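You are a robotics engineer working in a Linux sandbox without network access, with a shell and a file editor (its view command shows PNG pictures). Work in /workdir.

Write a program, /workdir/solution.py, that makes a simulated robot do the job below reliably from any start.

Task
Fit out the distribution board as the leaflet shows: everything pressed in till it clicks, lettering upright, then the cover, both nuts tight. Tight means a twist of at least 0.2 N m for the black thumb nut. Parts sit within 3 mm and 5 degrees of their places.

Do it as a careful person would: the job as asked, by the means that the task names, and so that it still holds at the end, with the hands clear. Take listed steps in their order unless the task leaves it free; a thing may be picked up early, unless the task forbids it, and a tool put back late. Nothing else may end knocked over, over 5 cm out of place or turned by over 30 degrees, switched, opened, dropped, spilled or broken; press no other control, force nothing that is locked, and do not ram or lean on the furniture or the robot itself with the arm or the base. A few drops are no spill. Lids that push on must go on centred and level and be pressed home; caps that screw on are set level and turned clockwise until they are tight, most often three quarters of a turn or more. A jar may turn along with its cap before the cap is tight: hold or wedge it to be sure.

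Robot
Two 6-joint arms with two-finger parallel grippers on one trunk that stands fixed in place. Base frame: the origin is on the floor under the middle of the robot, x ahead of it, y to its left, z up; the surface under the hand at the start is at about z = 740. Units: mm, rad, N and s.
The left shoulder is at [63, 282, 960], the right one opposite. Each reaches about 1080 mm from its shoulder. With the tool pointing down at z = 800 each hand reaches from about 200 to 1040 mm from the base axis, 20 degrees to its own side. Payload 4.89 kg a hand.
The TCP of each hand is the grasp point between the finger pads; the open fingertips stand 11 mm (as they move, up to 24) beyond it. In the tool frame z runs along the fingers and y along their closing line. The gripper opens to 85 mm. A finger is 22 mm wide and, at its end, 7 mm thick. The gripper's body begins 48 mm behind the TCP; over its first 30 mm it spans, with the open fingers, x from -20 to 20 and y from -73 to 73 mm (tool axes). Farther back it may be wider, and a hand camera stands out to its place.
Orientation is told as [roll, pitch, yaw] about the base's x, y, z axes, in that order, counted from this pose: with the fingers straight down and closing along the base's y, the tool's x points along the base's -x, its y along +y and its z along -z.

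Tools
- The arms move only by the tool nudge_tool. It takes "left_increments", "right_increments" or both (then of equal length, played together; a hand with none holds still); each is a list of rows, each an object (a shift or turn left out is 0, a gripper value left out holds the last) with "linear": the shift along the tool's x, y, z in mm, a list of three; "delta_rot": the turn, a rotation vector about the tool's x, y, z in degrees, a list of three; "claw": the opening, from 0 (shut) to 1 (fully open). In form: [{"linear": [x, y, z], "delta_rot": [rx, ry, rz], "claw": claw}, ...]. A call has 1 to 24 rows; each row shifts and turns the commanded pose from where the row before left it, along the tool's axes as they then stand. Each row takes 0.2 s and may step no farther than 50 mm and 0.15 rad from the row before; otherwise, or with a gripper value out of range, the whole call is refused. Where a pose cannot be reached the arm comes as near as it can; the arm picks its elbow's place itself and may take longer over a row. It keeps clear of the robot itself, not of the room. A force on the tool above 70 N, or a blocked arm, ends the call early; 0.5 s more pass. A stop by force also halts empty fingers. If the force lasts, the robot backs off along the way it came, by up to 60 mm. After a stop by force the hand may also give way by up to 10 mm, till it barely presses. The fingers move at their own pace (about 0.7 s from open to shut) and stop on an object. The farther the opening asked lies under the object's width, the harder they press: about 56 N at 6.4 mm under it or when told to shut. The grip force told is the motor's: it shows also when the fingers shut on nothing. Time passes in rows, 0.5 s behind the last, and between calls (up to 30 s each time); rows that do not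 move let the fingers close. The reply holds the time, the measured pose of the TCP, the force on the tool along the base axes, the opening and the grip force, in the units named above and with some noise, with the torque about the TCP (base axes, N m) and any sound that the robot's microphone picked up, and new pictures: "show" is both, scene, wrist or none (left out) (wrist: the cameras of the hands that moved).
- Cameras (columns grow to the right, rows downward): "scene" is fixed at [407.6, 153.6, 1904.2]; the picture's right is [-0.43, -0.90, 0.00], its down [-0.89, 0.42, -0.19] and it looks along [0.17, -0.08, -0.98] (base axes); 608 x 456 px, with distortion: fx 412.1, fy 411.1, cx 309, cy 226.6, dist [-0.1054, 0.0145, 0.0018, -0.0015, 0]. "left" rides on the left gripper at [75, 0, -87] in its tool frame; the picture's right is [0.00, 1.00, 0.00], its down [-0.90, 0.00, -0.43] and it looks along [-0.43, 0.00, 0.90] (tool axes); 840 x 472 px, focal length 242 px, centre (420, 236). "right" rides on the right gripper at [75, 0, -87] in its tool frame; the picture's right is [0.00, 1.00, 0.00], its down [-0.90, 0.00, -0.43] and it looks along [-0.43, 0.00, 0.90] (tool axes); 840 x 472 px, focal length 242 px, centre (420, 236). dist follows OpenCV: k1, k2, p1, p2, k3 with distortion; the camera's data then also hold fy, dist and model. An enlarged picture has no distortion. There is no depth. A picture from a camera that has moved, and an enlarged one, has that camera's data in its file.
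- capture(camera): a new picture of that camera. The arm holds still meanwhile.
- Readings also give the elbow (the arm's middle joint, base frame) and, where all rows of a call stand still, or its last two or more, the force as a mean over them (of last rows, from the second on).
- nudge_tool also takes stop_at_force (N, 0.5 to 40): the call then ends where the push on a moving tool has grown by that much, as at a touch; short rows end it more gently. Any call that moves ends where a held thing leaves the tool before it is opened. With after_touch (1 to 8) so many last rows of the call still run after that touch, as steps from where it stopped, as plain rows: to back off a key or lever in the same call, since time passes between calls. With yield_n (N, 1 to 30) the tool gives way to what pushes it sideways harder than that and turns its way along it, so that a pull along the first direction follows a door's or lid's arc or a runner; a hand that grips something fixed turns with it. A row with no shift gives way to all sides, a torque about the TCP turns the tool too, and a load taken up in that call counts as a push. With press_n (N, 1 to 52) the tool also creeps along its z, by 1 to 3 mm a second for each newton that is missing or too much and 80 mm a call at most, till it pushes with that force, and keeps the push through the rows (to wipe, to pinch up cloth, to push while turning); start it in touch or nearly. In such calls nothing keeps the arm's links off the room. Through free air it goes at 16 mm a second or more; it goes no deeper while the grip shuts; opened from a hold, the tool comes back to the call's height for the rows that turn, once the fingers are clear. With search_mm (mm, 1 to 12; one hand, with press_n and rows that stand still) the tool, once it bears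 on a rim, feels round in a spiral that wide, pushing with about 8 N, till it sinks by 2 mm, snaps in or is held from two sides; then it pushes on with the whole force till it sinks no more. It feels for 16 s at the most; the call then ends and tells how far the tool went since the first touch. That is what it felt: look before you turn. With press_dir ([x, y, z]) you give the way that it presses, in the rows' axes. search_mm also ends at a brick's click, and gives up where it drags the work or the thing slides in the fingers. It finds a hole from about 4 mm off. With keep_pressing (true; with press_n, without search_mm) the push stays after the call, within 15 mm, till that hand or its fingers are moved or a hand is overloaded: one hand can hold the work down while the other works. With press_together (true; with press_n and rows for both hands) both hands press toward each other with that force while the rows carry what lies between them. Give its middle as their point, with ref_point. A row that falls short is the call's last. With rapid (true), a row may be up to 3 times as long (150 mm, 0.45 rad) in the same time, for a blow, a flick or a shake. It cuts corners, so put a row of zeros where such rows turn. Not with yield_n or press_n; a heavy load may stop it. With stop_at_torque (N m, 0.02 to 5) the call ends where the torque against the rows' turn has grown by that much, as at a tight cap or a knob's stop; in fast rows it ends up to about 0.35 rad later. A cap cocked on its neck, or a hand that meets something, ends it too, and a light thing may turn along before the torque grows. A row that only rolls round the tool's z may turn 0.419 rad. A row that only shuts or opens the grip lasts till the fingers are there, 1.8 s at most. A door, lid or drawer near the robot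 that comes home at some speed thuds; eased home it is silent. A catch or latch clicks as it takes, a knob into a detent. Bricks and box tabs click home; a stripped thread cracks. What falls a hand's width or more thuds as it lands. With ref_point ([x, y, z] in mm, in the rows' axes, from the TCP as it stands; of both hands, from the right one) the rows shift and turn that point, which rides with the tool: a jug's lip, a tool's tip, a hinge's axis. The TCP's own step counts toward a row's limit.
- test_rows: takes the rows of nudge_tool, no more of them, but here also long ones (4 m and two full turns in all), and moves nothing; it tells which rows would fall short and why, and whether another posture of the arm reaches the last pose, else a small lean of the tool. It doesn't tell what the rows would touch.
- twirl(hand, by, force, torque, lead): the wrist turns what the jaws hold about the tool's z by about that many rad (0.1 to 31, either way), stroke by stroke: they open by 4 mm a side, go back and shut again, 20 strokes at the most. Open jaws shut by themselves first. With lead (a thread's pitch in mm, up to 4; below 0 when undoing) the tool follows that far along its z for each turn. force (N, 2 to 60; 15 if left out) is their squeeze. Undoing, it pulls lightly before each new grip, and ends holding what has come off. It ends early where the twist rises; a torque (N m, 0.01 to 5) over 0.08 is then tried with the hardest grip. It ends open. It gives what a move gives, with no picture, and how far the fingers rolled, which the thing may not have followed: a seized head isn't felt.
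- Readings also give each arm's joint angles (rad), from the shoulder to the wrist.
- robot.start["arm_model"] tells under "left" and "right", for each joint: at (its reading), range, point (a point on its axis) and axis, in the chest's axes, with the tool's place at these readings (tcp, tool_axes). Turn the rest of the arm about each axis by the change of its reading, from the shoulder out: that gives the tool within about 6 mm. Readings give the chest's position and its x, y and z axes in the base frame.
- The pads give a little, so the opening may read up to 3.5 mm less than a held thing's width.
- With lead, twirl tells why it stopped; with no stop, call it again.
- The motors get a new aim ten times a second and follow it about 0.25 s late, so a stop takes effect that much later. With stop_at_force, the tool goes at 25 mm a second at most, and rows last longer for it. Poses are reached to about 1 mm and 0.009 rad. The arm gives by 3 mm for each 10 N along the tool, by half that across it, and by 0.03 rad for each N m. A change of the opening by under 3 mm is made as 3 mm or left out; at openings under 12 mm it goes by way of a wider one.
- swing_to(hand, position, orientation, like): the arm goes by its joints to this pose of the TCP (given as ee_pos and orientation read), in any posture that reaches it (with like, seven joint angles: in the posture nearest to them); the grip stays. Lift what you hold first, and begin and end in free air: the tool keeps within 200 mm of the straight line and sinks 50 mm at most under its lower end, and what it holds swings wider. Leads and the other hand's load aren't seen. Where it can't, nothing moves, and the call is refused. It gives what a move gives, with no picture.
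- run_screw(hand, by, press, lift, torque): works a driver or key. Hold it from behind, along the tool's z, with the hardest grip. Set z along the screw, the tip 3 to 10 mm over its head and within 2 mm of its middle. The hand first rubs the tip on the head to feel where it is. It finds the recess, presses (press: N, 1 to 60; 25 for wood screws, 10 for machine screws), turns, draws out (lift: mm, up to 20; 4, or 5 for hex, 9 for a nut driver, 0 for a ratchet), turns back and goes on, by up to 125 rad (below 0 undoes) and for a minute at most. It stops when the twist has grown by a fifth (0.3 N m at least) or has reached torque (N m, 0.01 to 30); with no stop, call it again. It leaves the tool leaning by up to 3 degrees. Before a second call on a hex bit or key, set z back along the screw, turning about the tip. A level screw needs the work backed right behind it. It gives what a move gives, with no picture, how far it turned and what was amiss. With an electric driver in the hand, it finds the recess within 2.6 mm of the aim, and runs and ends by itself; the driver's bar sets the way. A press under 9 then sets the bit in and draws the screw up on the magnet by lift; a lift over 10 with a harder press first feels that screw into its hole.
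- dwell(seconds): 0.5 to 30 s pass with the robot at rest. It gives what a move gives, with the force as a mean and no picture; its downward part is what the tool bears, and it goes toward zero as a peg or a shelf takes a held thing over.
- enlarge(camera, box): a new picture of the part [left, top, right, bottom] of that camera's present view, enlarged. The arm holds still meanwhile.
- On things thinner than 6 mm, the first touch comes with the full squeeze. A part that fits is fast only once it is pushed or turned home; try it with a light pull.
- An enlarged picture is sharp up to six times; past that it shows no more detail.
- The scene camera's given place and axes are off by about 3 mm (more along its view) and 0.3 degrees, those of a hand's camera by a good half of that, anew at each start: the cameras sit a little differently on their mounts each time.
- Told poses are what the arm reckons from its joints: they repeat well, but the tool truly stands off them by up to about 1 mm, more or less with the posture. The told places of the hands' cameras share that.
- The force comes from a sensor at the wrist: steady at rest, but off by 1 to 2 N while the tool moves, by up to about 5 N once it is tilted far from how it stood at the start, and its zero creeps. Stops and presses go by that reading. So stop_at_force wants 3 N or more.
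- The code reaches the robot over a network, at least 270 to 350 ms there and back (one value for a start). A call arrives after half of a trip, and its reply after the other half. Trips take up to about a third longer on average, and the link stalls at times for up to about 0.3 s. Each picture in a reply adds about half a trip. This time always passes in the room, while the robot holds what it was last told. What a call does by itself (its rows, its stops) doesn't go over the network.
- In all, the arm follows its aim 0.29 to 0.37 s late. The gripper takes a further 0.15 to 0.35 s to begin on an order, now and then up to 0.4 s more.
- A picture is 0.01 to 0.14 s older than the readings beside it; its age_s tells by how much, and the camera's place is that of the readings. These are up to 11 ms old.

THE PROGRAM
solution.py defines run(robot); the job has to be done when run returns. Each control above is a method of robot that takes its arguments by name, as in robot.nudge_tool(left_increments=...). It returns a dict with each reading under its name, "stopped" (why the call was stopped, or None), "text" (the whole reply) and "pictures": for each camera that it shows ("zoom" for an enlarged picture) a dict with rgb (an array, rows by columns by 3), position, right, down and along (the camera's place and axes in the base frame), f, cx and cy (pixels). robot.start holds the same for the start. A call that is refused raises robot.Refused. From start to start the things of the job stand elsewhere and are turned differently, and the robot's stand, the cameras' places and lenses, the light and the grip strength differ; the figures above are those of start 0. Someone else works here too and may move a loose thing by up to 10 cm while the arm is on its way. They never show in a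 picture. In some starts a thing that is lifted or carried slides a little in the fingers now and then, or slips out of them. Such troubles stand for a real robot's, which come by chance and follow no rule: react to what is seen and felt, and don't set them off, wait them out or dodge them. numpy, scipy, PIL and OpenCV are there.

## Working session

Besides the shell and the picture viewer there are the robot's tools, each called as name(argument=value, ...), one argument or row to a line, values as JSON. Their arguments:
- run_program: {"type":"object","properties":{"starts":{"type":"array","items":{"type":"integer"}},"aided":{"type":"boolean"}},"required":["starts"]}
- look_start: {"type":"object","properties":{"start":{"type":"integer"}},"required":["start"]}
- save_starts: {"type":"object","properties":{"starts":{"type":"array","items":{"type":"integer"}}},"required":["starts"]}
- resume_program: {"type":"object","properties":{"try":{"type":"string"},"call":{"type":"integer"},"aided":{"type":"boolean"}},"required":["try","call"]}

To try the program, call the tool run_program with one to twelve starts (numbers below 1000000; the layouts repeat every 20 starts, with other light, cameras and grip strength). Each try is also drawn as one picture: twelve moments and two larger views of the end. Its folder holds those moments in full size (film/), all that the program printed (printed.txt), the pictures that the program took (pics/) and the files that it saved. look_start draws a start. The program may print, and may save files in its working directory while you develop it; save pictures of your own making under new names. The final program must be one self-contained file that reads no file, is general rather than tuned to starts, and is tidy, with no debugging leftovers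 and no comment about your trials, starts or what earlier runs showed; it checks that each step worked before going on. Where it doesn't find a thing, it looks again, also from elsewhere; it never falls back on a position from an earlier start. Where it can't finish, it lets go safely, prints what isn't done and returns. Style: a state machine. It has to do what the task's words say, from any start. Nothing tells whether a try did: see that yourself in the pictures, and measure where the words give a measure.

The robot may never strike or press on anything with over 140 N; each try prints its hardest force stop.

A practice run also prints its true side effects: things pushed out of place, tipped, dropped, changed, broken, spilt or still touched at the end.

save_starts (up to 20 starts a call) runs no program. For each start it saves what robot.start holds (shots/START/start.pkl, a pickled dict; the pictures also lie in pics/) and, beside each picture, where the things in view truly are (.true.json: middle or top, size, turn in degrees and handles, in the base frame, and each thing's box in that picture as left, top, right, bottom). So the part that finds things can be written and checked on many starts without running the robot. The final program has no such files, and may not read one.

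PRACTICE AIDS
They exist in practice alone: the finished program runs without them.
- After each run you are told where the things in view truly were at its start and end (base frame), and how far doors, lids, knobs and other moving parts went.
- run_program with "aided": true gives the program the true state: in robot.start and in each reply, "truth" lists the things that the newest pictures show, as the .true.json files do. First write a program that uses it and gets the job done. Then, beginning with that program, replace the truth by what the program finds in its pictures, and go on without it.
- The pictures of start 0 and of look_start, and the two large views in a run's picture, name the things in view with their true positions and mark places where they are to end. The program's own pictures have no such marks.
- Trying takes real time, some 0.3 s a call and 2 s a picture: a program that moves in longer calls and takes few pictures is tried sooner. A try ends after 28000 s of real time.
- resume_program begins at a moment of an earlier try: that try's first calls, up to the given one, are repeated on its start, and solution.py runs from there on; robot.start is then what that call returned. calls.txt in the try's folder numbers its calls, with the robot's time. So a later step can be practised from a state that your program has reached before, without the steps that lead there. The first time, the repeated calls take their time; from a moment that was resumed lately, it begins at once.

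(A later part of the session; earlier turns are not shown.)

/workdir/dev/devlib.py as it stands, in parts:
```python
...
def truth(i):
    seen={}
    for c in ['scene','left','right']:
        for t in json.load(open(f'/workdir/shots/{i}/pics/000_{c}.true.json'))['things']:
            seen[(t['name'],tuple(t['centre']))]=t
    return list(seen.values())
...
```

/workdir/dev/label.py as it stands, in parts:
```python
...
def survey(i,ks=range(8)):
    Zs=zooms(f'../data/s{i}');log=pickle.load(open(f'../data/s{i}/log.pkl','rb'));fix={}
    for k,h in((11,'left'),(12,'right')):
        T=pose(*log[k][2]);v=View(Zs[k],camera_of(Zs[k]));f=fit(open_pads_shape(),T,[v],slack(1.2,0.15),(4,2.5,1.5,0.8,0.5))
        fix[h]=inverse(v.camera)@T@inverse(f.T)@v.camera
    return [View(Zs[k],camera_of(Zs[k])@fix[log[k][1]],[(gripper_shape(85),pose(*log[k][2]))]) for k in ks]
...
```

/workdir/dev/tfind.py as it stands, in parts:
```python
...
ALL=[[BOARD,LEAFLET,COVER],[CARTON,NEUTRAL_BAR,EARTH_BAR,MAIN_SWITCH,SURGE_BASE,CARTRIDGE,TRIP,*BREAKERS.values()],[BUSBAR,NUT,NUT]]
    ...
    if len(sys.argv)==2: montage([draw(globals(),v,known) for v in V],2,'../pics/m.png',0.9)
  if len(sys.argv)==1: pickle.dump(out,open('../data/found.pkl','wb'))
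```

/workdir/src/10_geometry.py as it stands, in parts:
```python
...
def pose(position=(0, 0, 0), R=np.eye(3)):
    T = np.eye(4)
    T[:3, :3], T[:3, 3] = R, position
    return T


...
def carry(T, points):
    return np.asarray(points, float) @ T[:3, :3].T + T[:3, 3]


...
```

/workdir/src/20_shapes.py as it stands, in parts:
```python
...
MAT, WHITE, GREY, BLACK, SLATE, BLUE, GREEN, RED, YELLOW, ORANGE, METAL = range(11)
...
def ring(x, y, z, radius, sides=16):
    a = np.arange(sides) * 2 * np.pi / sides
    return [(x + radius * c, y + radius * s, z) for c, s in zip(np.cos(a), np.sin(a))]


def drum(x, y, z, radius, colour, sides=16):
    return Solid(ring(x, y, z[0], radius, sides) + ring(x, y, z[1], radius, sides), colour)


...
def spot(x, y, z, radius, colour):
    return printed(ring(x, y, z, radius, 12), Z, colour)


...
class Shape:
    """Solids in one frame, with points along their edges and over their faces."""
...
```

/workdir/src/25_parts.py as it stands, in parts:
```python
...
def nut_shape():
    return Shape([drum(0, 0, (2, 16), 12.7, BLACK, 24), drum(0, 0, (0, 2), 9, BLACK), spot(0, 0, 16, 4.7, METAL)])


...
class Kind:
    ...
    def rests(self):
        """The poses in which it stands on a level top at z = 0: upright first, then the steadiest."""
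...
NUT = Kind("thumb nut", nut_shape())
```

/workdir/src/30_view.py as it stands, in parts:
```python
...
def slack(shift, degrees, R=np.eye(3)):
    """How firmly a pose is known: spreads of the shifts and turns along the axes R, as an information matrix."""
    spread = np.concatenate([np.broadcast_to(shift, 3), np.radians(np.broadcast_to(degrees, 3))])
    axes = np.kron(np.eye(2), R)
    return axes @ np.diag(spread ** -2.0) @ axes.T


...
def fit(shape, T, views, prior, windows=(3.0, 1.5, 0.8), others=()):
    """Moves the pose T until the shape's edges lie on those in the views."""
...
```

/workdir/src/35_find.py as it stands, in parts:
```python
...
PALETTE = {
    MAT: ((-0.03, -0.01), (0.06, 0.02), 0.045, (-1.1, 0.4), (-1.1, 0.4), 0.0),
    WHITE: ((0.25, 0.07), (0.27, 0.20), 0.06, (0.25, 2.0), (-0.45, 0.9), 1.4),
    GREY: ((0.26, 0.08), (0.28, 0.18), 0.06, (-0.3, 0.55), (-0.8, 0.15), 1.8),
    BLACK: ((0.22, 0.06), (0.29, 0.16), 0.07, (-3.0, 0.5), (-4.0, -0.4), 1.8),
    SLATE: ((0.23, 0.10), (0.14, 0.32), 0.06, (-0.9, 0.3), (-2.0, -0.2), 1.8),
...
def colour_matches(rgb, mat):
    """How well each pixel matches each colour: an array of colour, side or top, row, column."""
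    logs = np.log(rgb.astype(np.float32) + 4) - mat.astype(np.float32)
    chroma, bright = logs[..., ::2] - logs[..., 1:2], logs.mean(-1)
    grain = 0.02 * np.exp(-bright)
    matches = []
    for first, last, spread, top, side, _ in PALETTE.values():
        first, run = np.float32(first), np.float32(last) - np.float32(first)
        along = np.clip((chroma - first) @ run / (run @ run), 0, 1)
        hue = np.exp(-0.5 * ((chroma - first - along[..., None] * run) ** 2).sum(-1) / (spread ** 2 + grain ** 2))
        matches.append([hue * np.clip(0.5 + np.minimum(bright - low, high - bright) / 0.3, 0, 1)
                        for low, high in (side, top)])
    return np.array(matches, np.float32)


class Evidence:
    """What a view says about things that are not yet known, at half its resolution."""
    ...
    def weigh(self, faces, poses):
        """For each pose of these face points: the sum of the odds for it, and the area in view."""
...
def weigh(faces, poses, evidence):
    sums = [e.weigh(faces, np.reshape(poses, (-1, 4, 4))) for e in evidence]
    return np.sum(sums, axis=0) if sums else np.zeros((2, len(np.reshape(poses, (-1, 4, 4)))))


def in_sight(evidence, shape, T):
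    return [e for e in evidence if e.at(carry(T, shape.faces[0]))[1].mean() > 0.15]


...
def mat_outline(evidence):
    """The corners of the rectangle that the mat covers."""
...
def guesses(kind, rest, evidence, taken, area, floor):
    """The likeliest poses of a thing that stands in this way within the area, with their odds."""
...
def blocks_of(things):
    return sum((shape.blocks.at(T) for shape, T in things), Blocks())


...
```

View /workdir/pics/m.png

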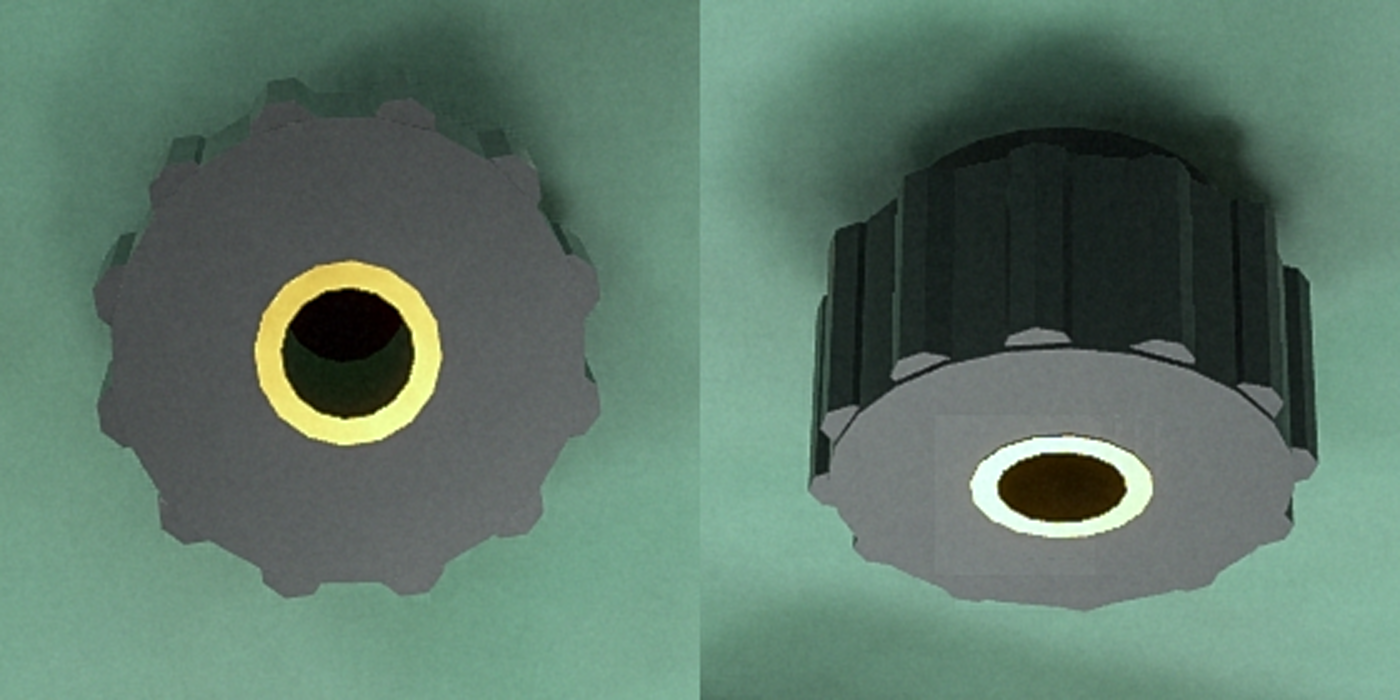

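```bash
cd /workdir; python3 - <<'E'
s=open('src/25_parts.py').read()
s=s.replace("return Shape([drum(0, 0, (2, 16), 12.7, BLACK, 24), drum(0, 0, (0, 2), 9, BLACK), spot(0, 0, 16, 4.7, METAL)])",
"return Shape([drum(0, 0, (3, 16), 12.2, BLACK, 24), drum(0, 0, (0, 3), 9.5, BLACK),\n                  spot(0, 0, 16, 4.73, METAL), spot(0, 0, 16.05, 3.37, BLACK)])")
open('src/25_parts.py','w').write(s)
s=open('src/20_shapes.py').read()
s=s.replace("ring(x, y, z, radius, 12), Z","ring(x, y, z, radius), Z")
open('src/20_shapes.py','w').write(s)
s=open('src/35_find.py').read()
s=s.replace("MAT: ((-0.03, -0.01), (0.06, 0.02), 0.045, (-1.1, 0.4), (-1.1, 0.4), 0.0)","MAT: ((-0.03, -0.01), (0.06, 0.02), 0.04, (-0.9, 0.4), (-0.9, 0.4), 0.0)")
s=s.replace("BLACK: ((0.22, 0.06), (0.29, 0.16), 0.07, (-3.0, 0.5), (-4.0, -0.4), 1.8)","BLACK: ((0.2, 0.06), (0.31, 0.14), 0.07, (-4.0, 0.5), (-4.0, -0.35), 1.8)")
s=s.replace("grain = 0.02 * np.exp(-bright)","grain = 0.02 * np.exp(-2 * bright.clip(-1.2, 1))")
open('src/35_find.py','w').write(s)
E
cd dev; export OMP_NUM_THREADS=1 OPENBLAS_NUM_THREADS=1; sed -i "s/if len(sys.argv)==1: pickle.dump(out,open('..\/data\/found.pkl','wb'))/[pickle.dump(v,open(f'..\/data\/found{i}.pkl','wb')) for i,v in out.items()]/" tfind.py;  (python3 tfind.py 0 1 2 3 4 5 6 7 8 9 > a.txt &  python3 tfind.py 10 11 12 13 14 15 16 17 18 19 > b.txt; wait); cat a.txt b.txt | sed -E 's/\[ [0-9]+ -[0-9]+ +[0-9]+ +[0-9]+\]//'
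```

```text
0  [ 1.2  3.5  9.3 11. ] MISS ['earth leakage trip', 'comb busbar', 'thumb nut']  [leaflet [956.  25.] err 54.1 q 0.51 o 0.69]
1  [1.2 3.2 8.  8.9]  [] 
2  [1.1 3.4 8.3 9.4] MISS ['thumb nut'] 
3  [1.1 3.3 7.4 8.7] MISS ['thumb nut']  [board [601. -40.] err -1.0 q 0.54 o 0.77] [thumb nut [ 699. -215.] err 3.3 q 0.62 o 0.75]
4  [ 1.1  4.1 10.3 11.7] MISS ['thumb nut'] 
5  [1.1 3.3 6.9 8. ]  []  [surge base [658. 359.] err 0.6 q 0.87 o 0.45] [carton [1015.  440.] err -1.0 q 0.93 o 0.50] [earth leakage trip [1035.  283.] err 25.0 q 0.41 o 0.32]
6  [1.1 3.1 7.5 9.7] MISS ['thumb nut'] 
7  [1.1 3.3 8.1 9.9] MISS ['thumb nut'] 
8  [ 1.1  3.3  9.7 11. ] MISS ['carton'] 
9  [1.1 3.1 7.4 9. ] MISS ['comb busbar', 'thumb nut'] 
10  [ 1.2  3.4  8.7 10. ] MISS ['thumb nut']  [thumb nut [ 818. -276.] err 5.1 q 0.56 o 0.58]
11  [1.2 3.3 8.5 9.7] MISS ['thumb nut'] 
12  [1.1 3.3 8.2 9.9] MISS ['thumb nut'] 
13  [ 1.1  3.2  9.  10.7]  []  [thumb nut [ 853. -453.] err 5.9 q 0.63 o 0.62]
14  [1.1 2.9 6.6 7.7] MISS ['carton', 'thumb nut'] 
15  [1.1 3.3 8.2 9.6] MISS ['thumb nut'] 
16  [1.1 3.4 8.5 9.6]  [] 
17  [1.2 2.9 7.  8.9] MISS ['carton', 'comb busbar', 'thumb nut'] 
18  [1.1 3.  8.2 9.8] MISS ['thumb nut']  [leaflet [984. -92.] err -1.0 q 0.48 o 0.60]
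19  [1.1 3.3 8.2 9.6] MISS ['thumb nut'] 
```

```bash
cd /workdir/dev; export OMP_NUM_THREADS=1 OPENBLAS_NUM_THREADS=1; cat > t.py <<'E'
from tfind import *
K={k.name:k for ks in ALL for k in ks}
ims=[]
for i in (2,6,9,11):
    V=survey(i);E=[Evidence(v) for v in V];A=mat_outline(E)
    known=[(K[n].shape,T) for n,T in pickle.load(open(f'../data/found{i}.pkl','rb')) if 'nut' not in n]
    for e in E:
        for k in known: e.add(*k)
    for t in truth(i):
        if 'nut' in t['name']:
            T=pose((*t['centre'][:2],740));es=in_sight(E,NUT.shape,T);o,a=weigh(NUT.shape.faces,T,E)[:,0]
            print(i,t['centre'],round(o),round(o/a,2),[round(float(fit(NUT.shape,T,[e.view],slack(1.2,0.3),(2,)).quality),2) for e in es])
    for r in range(3):
        print('  ',r,[(round(o),carry(T,NUT.shape.centre)[:2].round().tolist()) for o,T in guesses(NUT,NUT.rests[r],E,blocks_of(known),A,740)])
E
python3 t.py
```

```text
2 [823.0, -161.0, 748.0] 1734 1.03 [0.88, 0.86, 0.75]
2 [785.0, 31.0, 748.0] 2150 1.01 [0.8, 0.96, 0.88, 0.81]
   0 [(1412, [618.0, -418.0]), (1377, [615.0, -418.0]), (1419, [618.0, -416.0])]
   1 [(1320, [617.0, -419.0]), (1325, [618.0, -418.0]), (1317, [617.0, -419.0])]
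   2 [(1430, [617.0, -414.0]), (1348, [784.0, 34.0]), (1411, [617.0, -414.0])]
6 [436.0, -123.0, 748.0] 1918 0.92 [0.81, 0.78, 0.76]
6 [725.0, -266.0, 748.0] 2041 0.84 [0.75, 0.74, 0.8, 0.8, 0.77]
   0 [(2921, [716.0, -42.0]), (2749, [719.0, -32.0]), (2861, [716.0, -42.0])]
   1 [(2788, [716.0, -40.0]), (2806, [717.0, -41.0]), (2738, [716.0, -43.0])]
   2 [(2790, [714.0, -46.0]), (2729, [716.0, -39.0]), (2444, [719.0, -32.0])]
9 [518.0, -1.0, 748.0] 2501 1.02 [0.78, 0.8, 0.75, 0.76]
9 [841.0, -281.0, 748.0] 1513 0.9 [0.8, 0.72, 0.78]
   0 [(2692, [518.0, 0.0]), (1060, [620.0, -470.0]), (1137, [615.0, -478.0])]
   1 [(1916, [518.0, -0.0]), (956, [619.0, -470.0]), (1040, [654.0, -375.0])]
   2 [(1664, [516.0, 0.0]), (1158, [614.0, -477.0]), (1097, [652.0, -367.0])]
11 [822.0, -270.0, 748.0] 1411 0.81 [0.8, 0.76, 0.77]
11 [529.0, -202.0, 748.0] 1469 0.89 [0.74, 0.85, 0.76]
   0 [(1572, [821.0, -271.0]), (965, [612.0, -423.0]), (957, [604.0, -426.0])]
   1 [(1164, [821.0, -271.0]), (907, [599.0, -429.0]), (898, [631.0, -419.0])]
   2 [(797, [634.0, -412.0]), (951, [617.0, -419.0]), (929, [627.0, -416.0])]
```

```bash
cd /workdir; ls; wc -l src/* dev/*; cat dev/build.sh; cat src/10_geometry.py src/20_shapes.py
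```

```text
__pycache__
data
dev
pics
runs
shots
solution.py
src
start0
  107 src/10_geometry.py
  146 src/20_shapes.py
  143 src/25_parts.py
  177 src/30_view.py
  240 src/35_find.py
  173 src/40_arm.py
   10 dev/a.txt
   10 dev/b.txt
    7 dev/build.sh
   52 dev/bundle.py
   31 dev/devlib.py
   15 dev/grip.py
   28 dev/label.py
   42 dev/meas1.py
   59 dev/meas2.py
   24 dev/meas3.py
   13 dev/meas4.py
    8 dev/meas5.py
    6 dev/meas6.py
   15 dev/mont.py
    9 dev/p1.py
   10 dev/p2.py
   22 dev/p3.py
   17 dev/p4.py
   49 dev/p5.py
   66 dev/probe_lib.py
   21 dev/stats.py
   14 dev/t.py
   18 dev/tfind.py
   35 dev/tri.py
 1567 total
#!/bin/bash
# usage: build.sh upto [extra files]
cd /workdir; up=$1; shift
: > solution.py
for f in src/[0-9]*.py; do n=$(basename $f | cut -c1-2); [ $n -le $up ] && cat $f >> solution.py; done
for f in "$@"; do cat $f >> solution.py; done
python3 -m py_compile solution.py && wc -l solution.py
import itertools
from dataclasses import dataclass, field
from functools import cached_property, lru_cache

import cv2
import numpy as np
from scipy.spatial import ConvexHull
from scipy.spatial.transform import Rotation

# ------------------------------------------------------------------ geometry

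X, Y, Z = np.eye(3)


def unit(v):
    v = np.asarray(v, float)
    return v / np.maximum(np.linalg.norm(v, axis=-1, keepdims=True), 1e-12)


def turn(axis, degrees):
    return cv2.Rodrigues(unit(axis) * np.radians(degrees))[0]


def rotvec(R):
    return Rotation.from_matrix(R).as_rotvec()


def pose(position=(0, 0, 0), R=np.eye(3)):
    T = np.eye(4)
    T[:3, :3], T[:3, 3] = R, position
    return T


def inverse(T):
    return pose(-T[:3, :3].T @ T[:3, 3], T[:3, :3].T)


def carry(T, points):
    return np.asarray(points, float) @ T[:3, :3].T + T[:3, 3]


def shifted(T, shift):
    return pose(T[:3, 3] + shift, T[:3, :3])


def nudged(T, step, pivot):
    """T shifted by step[:3] and turned by the rotation vector step[3:] about pivot."""
    R = cv2.Rodrigues(step[3:])[0]
    return pose(pivot + step[:3] + R @ (T[:3, 3] - pivot), R @ T[:3, :3])


def apart(A, B):
    """Distance (mm) and angle (degrees) between two poses."""
    return np.linalg.norm(A[:3, 3] - B[:3, 3]), np.degrees(np.linalg.norm(rotvec(A[:3, :3].T @ B[:3, :3])))


def angle(a, b):
    return np.degrees(np.arccos(np.clip(unit(a) @ unit(b), -1, 1)))


def aligning(a, b):
    """The shortest rotation that takes direction a to direction b."""
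    axis = np.cross(a, b)
    if np.linalg.norm(axis) < 1e-9:
        axis = np.cross(a, X if abs(unit(a)[0]) < 0.9 else Y)
    return turn(axis, angle(a, b))


def heading(R):
    return np.degrees(np.arctan2(R[1, 0], R[0, 0]))


class Blocks:
    """Boxes that stand for a body when room is checked: their poses and half sizes."""

    def __init__(self, poses=(), halves=()):
        self.poses, self.halves = np.reshape(poses, (-1, 4, 4)), np.reshape(halves, (-1, 3))

    def __add__(self, other):
        return Blocks(np.vstack([self.poses, other.poses]), np.vstack([self.halves, other.halves]))

    def at(self, T):
        """The boxes carried to one pose, or to each of several."""
        T = np.reshape(T, (-1, 1, 4, 4))
        return Blocks(T @ self.poses, np.tile(self.halves, (len(T), 1)))

    def gaps(self, other, most=30.0):
        """For each box: its gap to the nearest of the other's, below zero where they overlap."""
        gaps = np.full(len(self.poses), most)
        spread = [(np.abs(b.poses[:, :3, :3]) * b.halves[:, None]).sum(2) for b in (self, other)]
        near = np.ones((len(self.poses), len(other.poses)), bool)
        for k in range(3):
            between = np.abs(self.poses[:, k, 3:] - other.poses[:, k, 3]) - spread[1][:, k]
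            near &= between < spread[0][:, k:k + 1] + most
        i, j = np.nonzero(near)
        A, B = self.poses[i, :3, :3].swapaxes(1, 2), other.poses[j, :3, :3].swapaxes(1, 2)
        axes = np.hstack([A, B, unit(np.cross(A[:, :, None], B[:, None]) + 1e-9 * Z).reshape(-1, 9, 3)])
        sides = np.hstack([A * self.halves[i, :, None], B * other.halves[j, :, None]])
        offset = self.poses[i, :3, 3:] - other.poses[j, :3, 3:]
        np.minimum.at(gaps, i, (np.abs(axes @ offset)[..., 0] - np.abs(axes @ sides.swapaxes(1, 2)).sum(2)).max(1))
        return gaps


def block(points, R=np.eye(3)):
    """The box with the axes R round these points."""
    local = np.array(points, float) @ R
    return Blocks(pose(R @ (local.min(0) + local.max(0)) / 2, R), np.ptp(local, axis=0) / 2)

# -------------------------------------------------------------------- shapes

MAT, WHITE, GREY, BLACK, SLATE, BLUE, GREEN, RED, YELLOW, ORANGE, METAL = range(11)
NOTHING = -1


class Solid:
    """A convex body of one colour. A print is a thin one that lies on another's face."""

    def __init__(self, points, colour, is_print=False):
        self.points, self.colour, self.is_print = np.array(points, float), colour, is_print
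        planes = ConvexHull(self.points).equations
        _, first = np.unique(planes.round(4) + 0.0, axis=0, return_index=True)
        self.planes = planes[first]
        on = np.abs(self.points @ self.planes[:, :3].T + self.planes[:, 3]) < 1e-3
        self.faces = [np.nonzero(column)[0] for column in on.T]
        shared = on.astype(int) @ on.T
        self.edges = [(a, b) for a, b in zip(*np.nonzero(np.triu(shared, 1) >= 2))
                      if not is_print or max(a, b) < len(points) // 2]

    def block(self):
        ways = [np.eye(3)] + [aligning(Z, plane[:3]) for plane in self.planes]
        return min((block(self.points, R) for R in ways), key=lambda b: round(b.halves.prod()))


def span(v):
    return (-v, v) if np.isscalar(v) else v


def corners(x, y, z):
    return list(itertools.product(span(x), span(y), span(z)))


def box(x, y, z, colour, bevel=0.0):
    """x, y and z are ranges, or half sizes about zero."""
    points = np.array(corners(x, y, z), float)
    if bevel:
        inward = np.sign(points.mean(0) - points) * bevel
        points = np.vstack([points + inward * (1 - axis) for axis in np.eye(3)])
    return Solid(points, colour)


def ring(x, y, z, radius, sides=16):
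    a = np.arange(sides) * 2 * np.pi / sides
    return [(x + radius * c, y + radius * s, z) for c, s in zip(np.cos(a), np.sin(a))]


def drum(x, y, z, radius, colour, sides=16):
    return Solid(ring(x, y, z[0], radius, sides) + ring(x, y, z[1], radius, sides), colour)


def printed(outline, normal, colour):
    outline = np.array(outline, float)
    return Solid(np.vstack([outline + 0.1 * normal, outline - 0.1 * normal]), colour, True)


def patch(x, y, z, colour):
    return printed(corners(x, y, [z]), Z, colour)


def spot(x, y, z, radius, colour):
    return printed(ring(x, y, z, radius), Z, colour)


def end_patch(x, y, z, colour):
    return printed(corners(x, [y], z), Y * np.sign(y), colour)


class Shape:
    """Solids in one frame, with points along their edges and over their faces."""

    def __init__(self, solids):
        self.solids = solids
        self.planes = np.vstack([s.planes for s in solids])
        self.starts = np.cumsum([0] + [len(s.planes) for s in solids[:-1]])
        self.colours = np.array([s.colour for s in solids] + [NOTHING])
        self.points = np.vstack([s.points for s in solids])
        self.low, self.high = self.points.min(0), self.points.max(0)
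        self.centre = (self.low + self.high) / 2
        self.radius = np.linalg.norm(self.points - self.centre, axis=1).max()

    @cached_property
    def blocks(self):
        return sum((s.block() for s in self.solids if not s.is_print), Blocks())

    def depth_inside(self, points):
        """For each point and solid: how far the point lies inside it."""
        return -np.maximum.reduceat(points @ self.planes[:, :3].T + self.planes[:, 3], self.starts, axis=1)

    @cached_property
    def edges(self):
        """Points on the edges, and the edges' directions there."""
        step = np.clip(self.radius / 22, 1.0, 6.0)
        points, dirs = [], []
        for s in self.solids:
            for a, b in s.edges:
                line = s.points[b] - s.points[a]
                n = max(1, round(np.linalg.norm(line) / step))
                points.append(s.points[a] + np.outer((np.arange(n) + 0.5) / n, line))
                dirs.append(np.tile(unit(line), (n, 1)))
        points, dirs = np.vstack(points), np.vstack(dirs)
        keep = self.depth_inside(points).max(1) < 0.15
        return points[keep], dirs[keep]

    @cached_property
    def faces(self):
        """Points on the faces, with the normal, colour and area of each."""
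        step = self.radius / 6
        rows = []
        for s in self.solids:
            for plane, face in zip(s.planes, s.faces):
                n, rim = plane[:3], s.points[face]
                axes = aligning(Z, n)[:, :2]
                flat = (rim - rim.mean(0)) @ axes
                low, size = flat.min(0), np.ptp(flat, axis=0)
                if size.min() < 2.2:
                    continue
                counts = np.maximum(1, np.round(size / step)).astype(int)
                for cell in np.ndindex(*counts):
                    p = rim.mean(0) + axes @ (low + (np.array(cell) + 0.5) / counts * size)
                    if (s.planes[:, :3] @ p + s.planes[:, 3]).max() < 1e-3:
                        rows.append([*p, *n, s.colour, np.prod(size / counts)])
        rows = np.array(rows)
        rows = rows[self.depth_inside(rows[:, :3] + 0.03 * rows[:, 3:6]).max(1) < 0]
        return rows[:, :3], rows[:, 3:6], rows[:, 6].astype(int), rows[:, 7]

    def cast(self, T, eye, rays):
        """Where rays from eye first meet the shape at pose T: distance, colour and normal."""
        eye, rays = carry(inverse(T), eye), rays @ T[:3, :3]
        reach = np.full(len(rays), np.inf)
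        solid, normal = np.full(len(rays), -1), np.zeros((len(rays), 3))
        near = np.linalg.norm(np.cross(rays, self.centre - eye), axis=1) < self.radius
        if near.any():
            slope = (rays[near] @ self.planes[:, :3].T).astype(np.float32)
            slope[np.abs(slope) < 1e-9] = 1e-9
            t = -(self.planes[:, :3] @ eye + self.planes[:, 3]).astype(np.float32) / slope
            entering = np.where(slope < 0, t, -np.inf)
            enter = np.maximum.reduceat(entering, self.starts, axis=1)
            leave = np.minimum.reduceat(np.where(slope > 0, t, np.inf), self.starts, axis=1)
            enter[(enter > leave) | (enter < 0)] = np.inf
            reach[near] = enter.min(1)
            solid[near] = np.where(np.isfinite(reach[near]), enter.argmin(1), -1)
            normal[near] = self.planes[(entering == reach[near, None]).argmax(1), :3]
        return reach, self.colours[solid], normal @ T[:3, :3].T
```

```bash
cd /workdir; cat src/25_parts.py src/30_view.py
```

```text
# --------------------------------------------------------------------- parts
# A part's frame, as it sits in the board: x along the rail, y to the back, z up from its underside.

def module_body(half, top):
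    """A rail module's white body: two feet, the rail's groove between them, and a yellow tab in front."""
    solids = [box(half, 41, (5, top), WHITE), end_patch(5.1, -41, (1, 4.65), YELLOW)]
    foot = np.array(corners(half - 1.5, (19.2, 41), [0]) + corners(half, (17.7, 41), (1.5, 5)))
    for s in (-1, 1):
        solids.append(Solid(foot * (1, s, 1), WHITE))
        solids += [end_patch((x - 4.6, x + 4.6), s * 41, (16, 28), BLACK) for x in ((0,) if half < 10 else (-9, 9))]
    return solids


def switch_shape(half, colour, toggle, screws, slots):
    return Shape(module_body(half, 44)
                 + [box(half, 22.45, (43, 66), colour, 0.9), box(half - 3, (-16, -8), (65, 73), toggle, 0.9),
                    patch(half - 1.5, (7.55, 18.7), 66, WHITE)]
                 + [spot(x, y, 44, 4.25, GREY) for x, y in screws]
                 + [patch((x - 3.6, x + 3.6), (-34, -30), 44, BLACK) for x in slots])


def base_shape():
    prong = np.array(corners(8.8, (22.6, 41), (22, 42.7)) + corners(8.8, (23.9, 41), [44]))
    return Shape(module_body(8.8, 22) + [Solid(prong * (1, s, 1), WHITE) for s in (-1, 1)])


def cartridge_shape():
    return Shape([box(8.6, 22.45, (0, 44), ORANGE), patch(7.1, (7.35, 16.35), 44, WHITE),
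                  patch(4, (-12, -4), 44, GREEN)])


def bar_shape(colour):
    return Shape([Solid(corners(34, 6.9, [0]) + corners(35, 7.9, (1, 17.7)), colour),
                  box(32.4, 4.8, (17.7, 25), METAL)])


def busbar_shape():
    return Shape([box(43.1, 8.05, (8.85, 20), BLACK), box(18.1, (-26, -8), (0, 20), BLACK),
                  patch(40.1, 1.55, 20, METAL)]
                 + [box((x - 2.6, x + 2.6), 1, (0, 8.85), METAL) for x in range(-36, 37, 18)])


def walls(x, y, z, thickness, centre=(0, 0)):
    low, high = np.array(centre) - (x, y), np.array(centre) + (x, y)
    return [box(*ranges, z, WHITE) for ranges in (
        ((low[0], high[0]), (low[1], low[1] + thickness)), ((low[0], high[0]), (high[1] - thickness, high[1])),
        ((low[0], low[0] + thickness), (low[1], high[1])), ((high[0] - thickness, high[0]), (low[1], high[1])))]


STUDS = ((-97, -66), (97, -66))


def cover_shape():
    lid = [box(x, y, (44.5, 47), WHITE) for x, y in (
        (115, (23.25, 93)), (115, (-93, -23.25)), ((-115, -81.6), 93), ((81.6, 115), 93))]
    return Shape(walls(115, 93, (0, 47), 2.5) + lid + [spot(x, y, 47, 4, BLACK) for x, y in STUDS]
                 + [box(29.7, (36.2, 49.8), (45, 65), GREY, 1.5), patch(39.9, (63, 80.8), 47, YELLOW)])


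def nut_shape():
    return Shape([drum(0, 0, (3, 16), 12.2, BLACK, 24), drum(0, 0, (0, 3), 9.5, BLACK),
                  spot(0, 0, 16, 4.73, METAL), spot(0, 0, 16.05, 3.37, BLACK)])


def board_shape():
    solids = [box(133, 109, (0, 8), SLATE), box(115, 93, (8, 12), WHITE), patch(55, (-108, -97.8), 8, WHITE)]
    solids += walls(115, 93, (8, 28), 3.5) + walls(111.3, 89.7, (27, 31), 2.3)
    for s, colour, (x, y) in zip((-1, 1), (BLUE, GREEN), STUDS):
        solids += [box(sorted((s * 81.5, s * 89)), 20, (12, 36), BLACK),
                   box(81.5, sorted((s * 12.5, s * 17.5)), (18.5, 19.5), METAL),
                   patch((s * 45 - 9.9, s * 45 + 9.9), (45.2, 55), 12, colour),
                   drum(x, y, (12, 72.5), 8.1, WHITE), drum(x, y, (72.5, 85.5), 3, METAL)]
        solids += walls(38.55, 11.6, (12, 18), 2.25, (s * 45, 68))
    return Shape(solids)


SHEET = pose((0, -96, 5), turn(X, 60))


def leaflet_shape():
    stand = [(x, y, z) for x in (-204, 204) for y, z in ((-88, 0), (96, 0), (52, 243))]
    return Shape([Solid(carry(SHEET, corners(210, (0, 297), (-1, 0))), WHITE), Solid(stand, WHITE)])


@dataclass(eq=False)
class Kind:
    """twins are turns about the shape's centre that leave its outline about the same;
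    mark is a point and normal of the print that tells them apart."""
    name: str
    shape: Shape
    twins: tuple = ()
    mark: tuple = None
    tumbles: bool = True

    @cached_property
    def weight_centre(self):
        blocks = self.shape.blocks
        return np.average(blocks.poses[:, :3, 3], axis=0, weights=blocks.halves.prod(1))

    @cached_property
    def rests(self):
        """The poses in which it stands on a level top at z = 0: upright first, then the steadiest."""
        points, rests = self.shape.points, []
        for plane in Solid(points, NOTHING).planes if self.tumbles else ():
            R = aligning(plane[:3], -Z)
            turned, centre = points @ R.T, R @ self.weight_centre
            low = turned[:, 2].min()
            rim = ConvexHull(turned[turned[:, 2] < low + 0.3, :2]).equations
            steadiness = -(rim[:, :2] @ centre[:2] + rim[:, 2]).max() / (centre[2] - low)
            if steadiness > 0.12 and plane[2] > -0.99:
                rests.append((steadiness, pose(-low * Z, R)))
        kept = [np.eye(4)]
        for _, rest in sorted(rests, key=lambda r: -r[0]):
            if all(angle(rest[2, :3], other[2, :3]) > 10 for other in kept):
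                kept.append(rest)
        return kept

    def variants(self, T):
        centre = self.shape.centre
        return [T] + [T @ pose(centre - R @ centre, R) for R in self.twins]


HALF_TURN = (turn(Z, 180),)
SQUARE = tuple(turn(X, a) @ turn(Z, b) for a in (0, 90, 180, 270) for b in (0, 180))[1:]
TAB = ((0, -41, 2.8), -Y)
TERMINALS = [(-9, 32), (9, 32), (-9, -32), (9, -32)]

BOARD = Kind("board", board_shape(), HALF_TURN, tumbles=False)
LEAFLET = Kind("leaflet", leaflet_shape(), tumbles=False)
CARTON = Kind("carton", Shape([box(55, 35, (0, 48), WHITE)]), tumbles=False)
NEUTRAL_BAR = Kind("neutral bar", bar_shape(BLUE))
EARTH_BAR = Kind("earth bar", bar_shape(GREEN))
MAIN_SWITCH = Kind("main switch", switch_shape(17.8, BLACK, RED, TERMINALS, []), HALF_TURN)
SURGE_BASE = Kind("surge base", base_shape(), HALF_TURN, TAB)
CARTRIDGE = Kind("surge cartridge", cartridge_shape(), SQUARE, ((0, 0, 44), Z))
TRIP = Kind("earth leakage trip", switch_shape(17.8, GREY, BLACK, TERMINALS[:3], [9]), HALF_TURN)
BREAKERS = {colour: Kind(f"{name} breaker", switch_shape(8.8, colour, BLACK, [(0, 32)], [0]), HALF_TURN)
            for name, colour in (("green", GREEN), ("red", RED), ("blue", BLUE), ("yellow", YELLOW))}
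BUSBAR = Kind("comb busbar", busbar_shape())
COVER = Kind("cover", cover_shape(), HALF_TURN, tumbles=False)
NUT = Kind("thumb nut", nut_shape())

# ------------------------------------------------------------------ pictures

class View:
    """A picture with its camera. hidden lists (shape, pose) of things that may stand in the way."""

    def __init__(self, picture, camera, hidden=()):
        self.rgb = picture["rgb"]
        self.camera, self.eye = camera, camera[:3, 3]
        self.f, self.middle = picture["f"], np.array([picture["cx"], picture["cy"]]) - PIXEL_ORIGIN
        self.size = np.array(self.rgb.shape[1::-1])
        self.hidden = list(hidden)
        self.blurs, self._odds = {}, None

    def project(self, points):
        local = (points - self.eye) @ self.camera[:3, :3]
        return self.middle + self.f * local[..., :2] / np.maximum(local[..., 2:], 1.0)

    def rays(self, pixels):
        local = np.column_stack([(pixels - self.middle) / self.f, np.ones(len(pixels))])
        return unit(local @ self.camera[:3, :3].T)

    def holds(self, pixels, margin=0):
        return ((pixels >= margin) & (pixels <= self.size - 1 - margin)).all(-1)

    def scale(self, point):
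        """Pixels a millimetre at this point."""
        return self.f / max((point - self.eye) @ self.camera[:3, 2], 1.0)

    def blurred(self, sigma):
        if sigma not in self.blurs:
            self.blurs[sigma] = cv2.GaussianBlur(self.rgb.astype(np.float32), (0, 0), sigma)
        return self.blurs[sigma]

    def cast(self, things, pixels):
        rays = self.rays(pixels)
        reach, colour, normal = np.full(len(rays), np.inf), np.full(len(rays), NOTHING), np.zeros((len(rays), 3))
        for shape, T in things:
            r, c, n = shape.cast(T, self.eye, rays)
            first = r < reach
            reach[first], colour[first], normal[first] = r[first], c[first], n[first]
        return reach, colour, normal


PIXEL_ORIGIN = 0.5


def sample(image, pixels):
    flat = pixels.reshape(len(pixels), -1, 2).astype(np.float32)
    return cv2.remap(image, flat, None, cv2.INTER_LINEAR, borderMode=cv2.BORDER_REPLICATE).reshape(
        pixels.shape[:-1] + image.shape[2:])


def camera_of(picture):
    axes = np.column_stack([picture["right"], picture["down"], picture["along"]])
    return pose(picture["position"], Rotation.from_matrix(axes).as_matrix())


@dataclass
class Outline:
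    """The points of a shape's edges that one view should show."""
    view: View
    index: np.ndarray
    points: np.ndarray
    dirs: np.ndarray
    strong: np.ndarray
    sides: np.ndarray

    def place(self, T):
        """The points in the room, in the picture, and the edges' normals in the picture."""
        points = carry(T, self.points)
        pixels = self.view.project(points)
        along = unit(self.view.project(points + 0.1 * self.dirs @ T[:3, :3].T) - pixels)
        return points, pixels, along[:, ::-1] * (1, -1)


def outline(view, shape, T, others=()):
    index = np.nonzero(view.holds(view.project(carry(T, shape.edges[0])), 4))[0]
    found = Outline(view, index, shape.edges[0][index], shape.edges[1][index], None, None)
    points, pixels, normals = found.place(T)
    reach = np.linalg.norm(points - view.eye, axis=1)
    pixel = 1 / view.scale(carry(T, shape.centre))
    aside = normals * max(0.4, 0.15 / pixel)
    (r0, c0, n0), (r1, c1, n1) = (view.cast([(shape, T)], pixels + s * aside) for s in (-1, 1))
    slack = 1.0 + 2 * pixel
    nearest = np.minimum(r0, r1)
    step = np.maximum(r0, r1) > nearest + slack + 1.0
    strong = c0 != c1
    keep = (np.abs(nearest - reach) < slack) & (strong | step | ((n0 * n1).sum(1) < 0.5))
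    keep &= np.linalg.norm(np.cross(found.dirs @ T[:3, :3].T, unit(points - view.eye)), axis=1) > 0.25
    blockers = view.hidden + list(others)
    for side in (-1, 1):
        if blockers and keep.any():
            keep[keep] = view.cast(blockers, (pixels + side * 2.5 * normals)[keep])[0] > reach[keep] - 1.0
    return Outline(view, index[keep], found.points[keep], found.dirs[keep], strong[keep],
                   np.column_stack([c0, c1])[keep])


def find_edges(line, T, window):
    """Searches window mm to both sides of each point: the offsets (px) of the edges and their weights."""
    view = line.view
    points, pixels, normals = line.place(T)
    reach = max(window * view.scale(points.mean(0)), 2.0)
    pace = max(0.5, reach / 10)
    steps = np.arange(-np.ceil(reach / pace) - 2, np.ceil(reach / pace) + 3) * pace
    sigma = 0.8 if pace < 1.2 else 1.5 if pace < 2.5 else 3.0
    grid = pixels[:, None] + steps[None, :, None] * normals[:, None]
    along = normals[:, None, ::-1] * (1, -1) * 2 * sigma
    profile = sum(sample(view.blurred(sigma), grid + k * along) for k in (-1, 0, 1)) / 3
    slope = np.linalg.norm(profile[:, 2:] - profile[:, :-2], axis=2) / (2 * pace) * max(sigma, pace)
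    steps = steps[1:-1]
    peak = (slope[:, 1:-1] >= slope[:, :-2]) & (slope[:, 1:-1] > slope[:, 2:])
    merit = np.sqrt(slope[:, 1:-1]) * np.exp(-0.5 * (steps[1:-1] / reach) ** 2) * peak
    best, rows = merit.argmax(1) + 1, np.arange(len(pixels))
    a, b, c = slope[rows, best - 1], slope[rows, best], slope[rows, best + 1]
    offset = steps[best] + pace * np.clip(0.5 * (a - c) / np.minimum(a - 2 * b + c, -1e-6), -0.5, 0.5)
    weight = np.clip((b - 2.0) / 6.0, 0, 1) * peak.any(1) * np.where(line.strong, 1.0, 0.5)
    return offset, weight


def edge_slopes(view, points, normals, pivot):
    """How the edge points move across their edges (px) with a shift and a turn about pivot."""
    R = view.camera[:3, :3]
    local = (points - view.eye) @ R
    depth = local[:, 2:]
    across = np.column_stack([normals, -(normals * local[:, :2] / depth).sum(1)]) * view.f / depth @ R.T
    return np.hstack([across, np.cross(points - pivot, across)])


def slack(shift, degrees, R=np.eye(3)):
    """How firmly a pose is known: spreads of the shifts and turns along the axes R, as an information matrix."""
    spread = np.concatenate([np.broadcast_to(shift, 3), np.radians(np.broadcast_to(degrees, 3))])
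    axes = np.kron(np.eye(2), R)
    return axes @ np.diag(spread ** -2.0) @ axes.T


@dataclass
class Fit:
    T: np.ndarray
    quality: float
    count: int
    spread: np.ndarray = None


def fit(shape, T, views, prior, windows=(3.0, 1.5, 0.8), others=()):
    """Moves the pose T until the shape's edges lie on those in the views."""
    pivot, moved = carry(T, shape.centre), np.zeros(6)
    hessian, lines = prior, []
    for window in windows:
        lines = [line for line in (outline(v, shape, T, others) for v in views) if len(line.points) > 5]
        if not lines:
            return Fit(T, 0.0, 0)
        for _ in range(2):
            rows = []
            for line in lines:
                offset, weight = find_edges(line, T, window)
                points, _, normals = line.place(T)
                noise = np.hypot(0.35, 0.25 * window * line.view.scale(pivot))
                rows.append(np.column_stack([edge_slopes(line.view, points, normals, pivot + moved[:3]) / noise,
                                             offset / noise, weight]))
            rows = np.vstack(rows)
            J, offset, weight = rows[:, :6], rows[:, 6], rows[:, 7]
            step = np.zeros(6)
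            for width in (3.0, 2.0, 1.5, 1.0, 1.0):
                w = 0.25 * weight / (1 + ((offset - J @ step) / width) ** 2) ** 2
                hessian = J.T * w @ J + prior
                step = np.linalg.solve(hessian, J.T @ (w * offset) - prior @ moved)
            T = nudged(T, step, pivot + moved[:3])
            moved += step
    good = total = 0
    for line in lines:
        offset, weight = find_edges(line, T, 1.0)
        near = np.abs(offset) < np.hypot(0.8, 0.4 * line.view.scale(pivot))
        good += (np.where(line.strong, 1.0, 0.3) * near * (weight > 0.15)).sum()
        total += np.where(line.strong, 1.0, 0.3).sum()
    return Fit(T, good / total, int(total), np.sqrt(np.diag(np.linalg.inv(hessian))))
```

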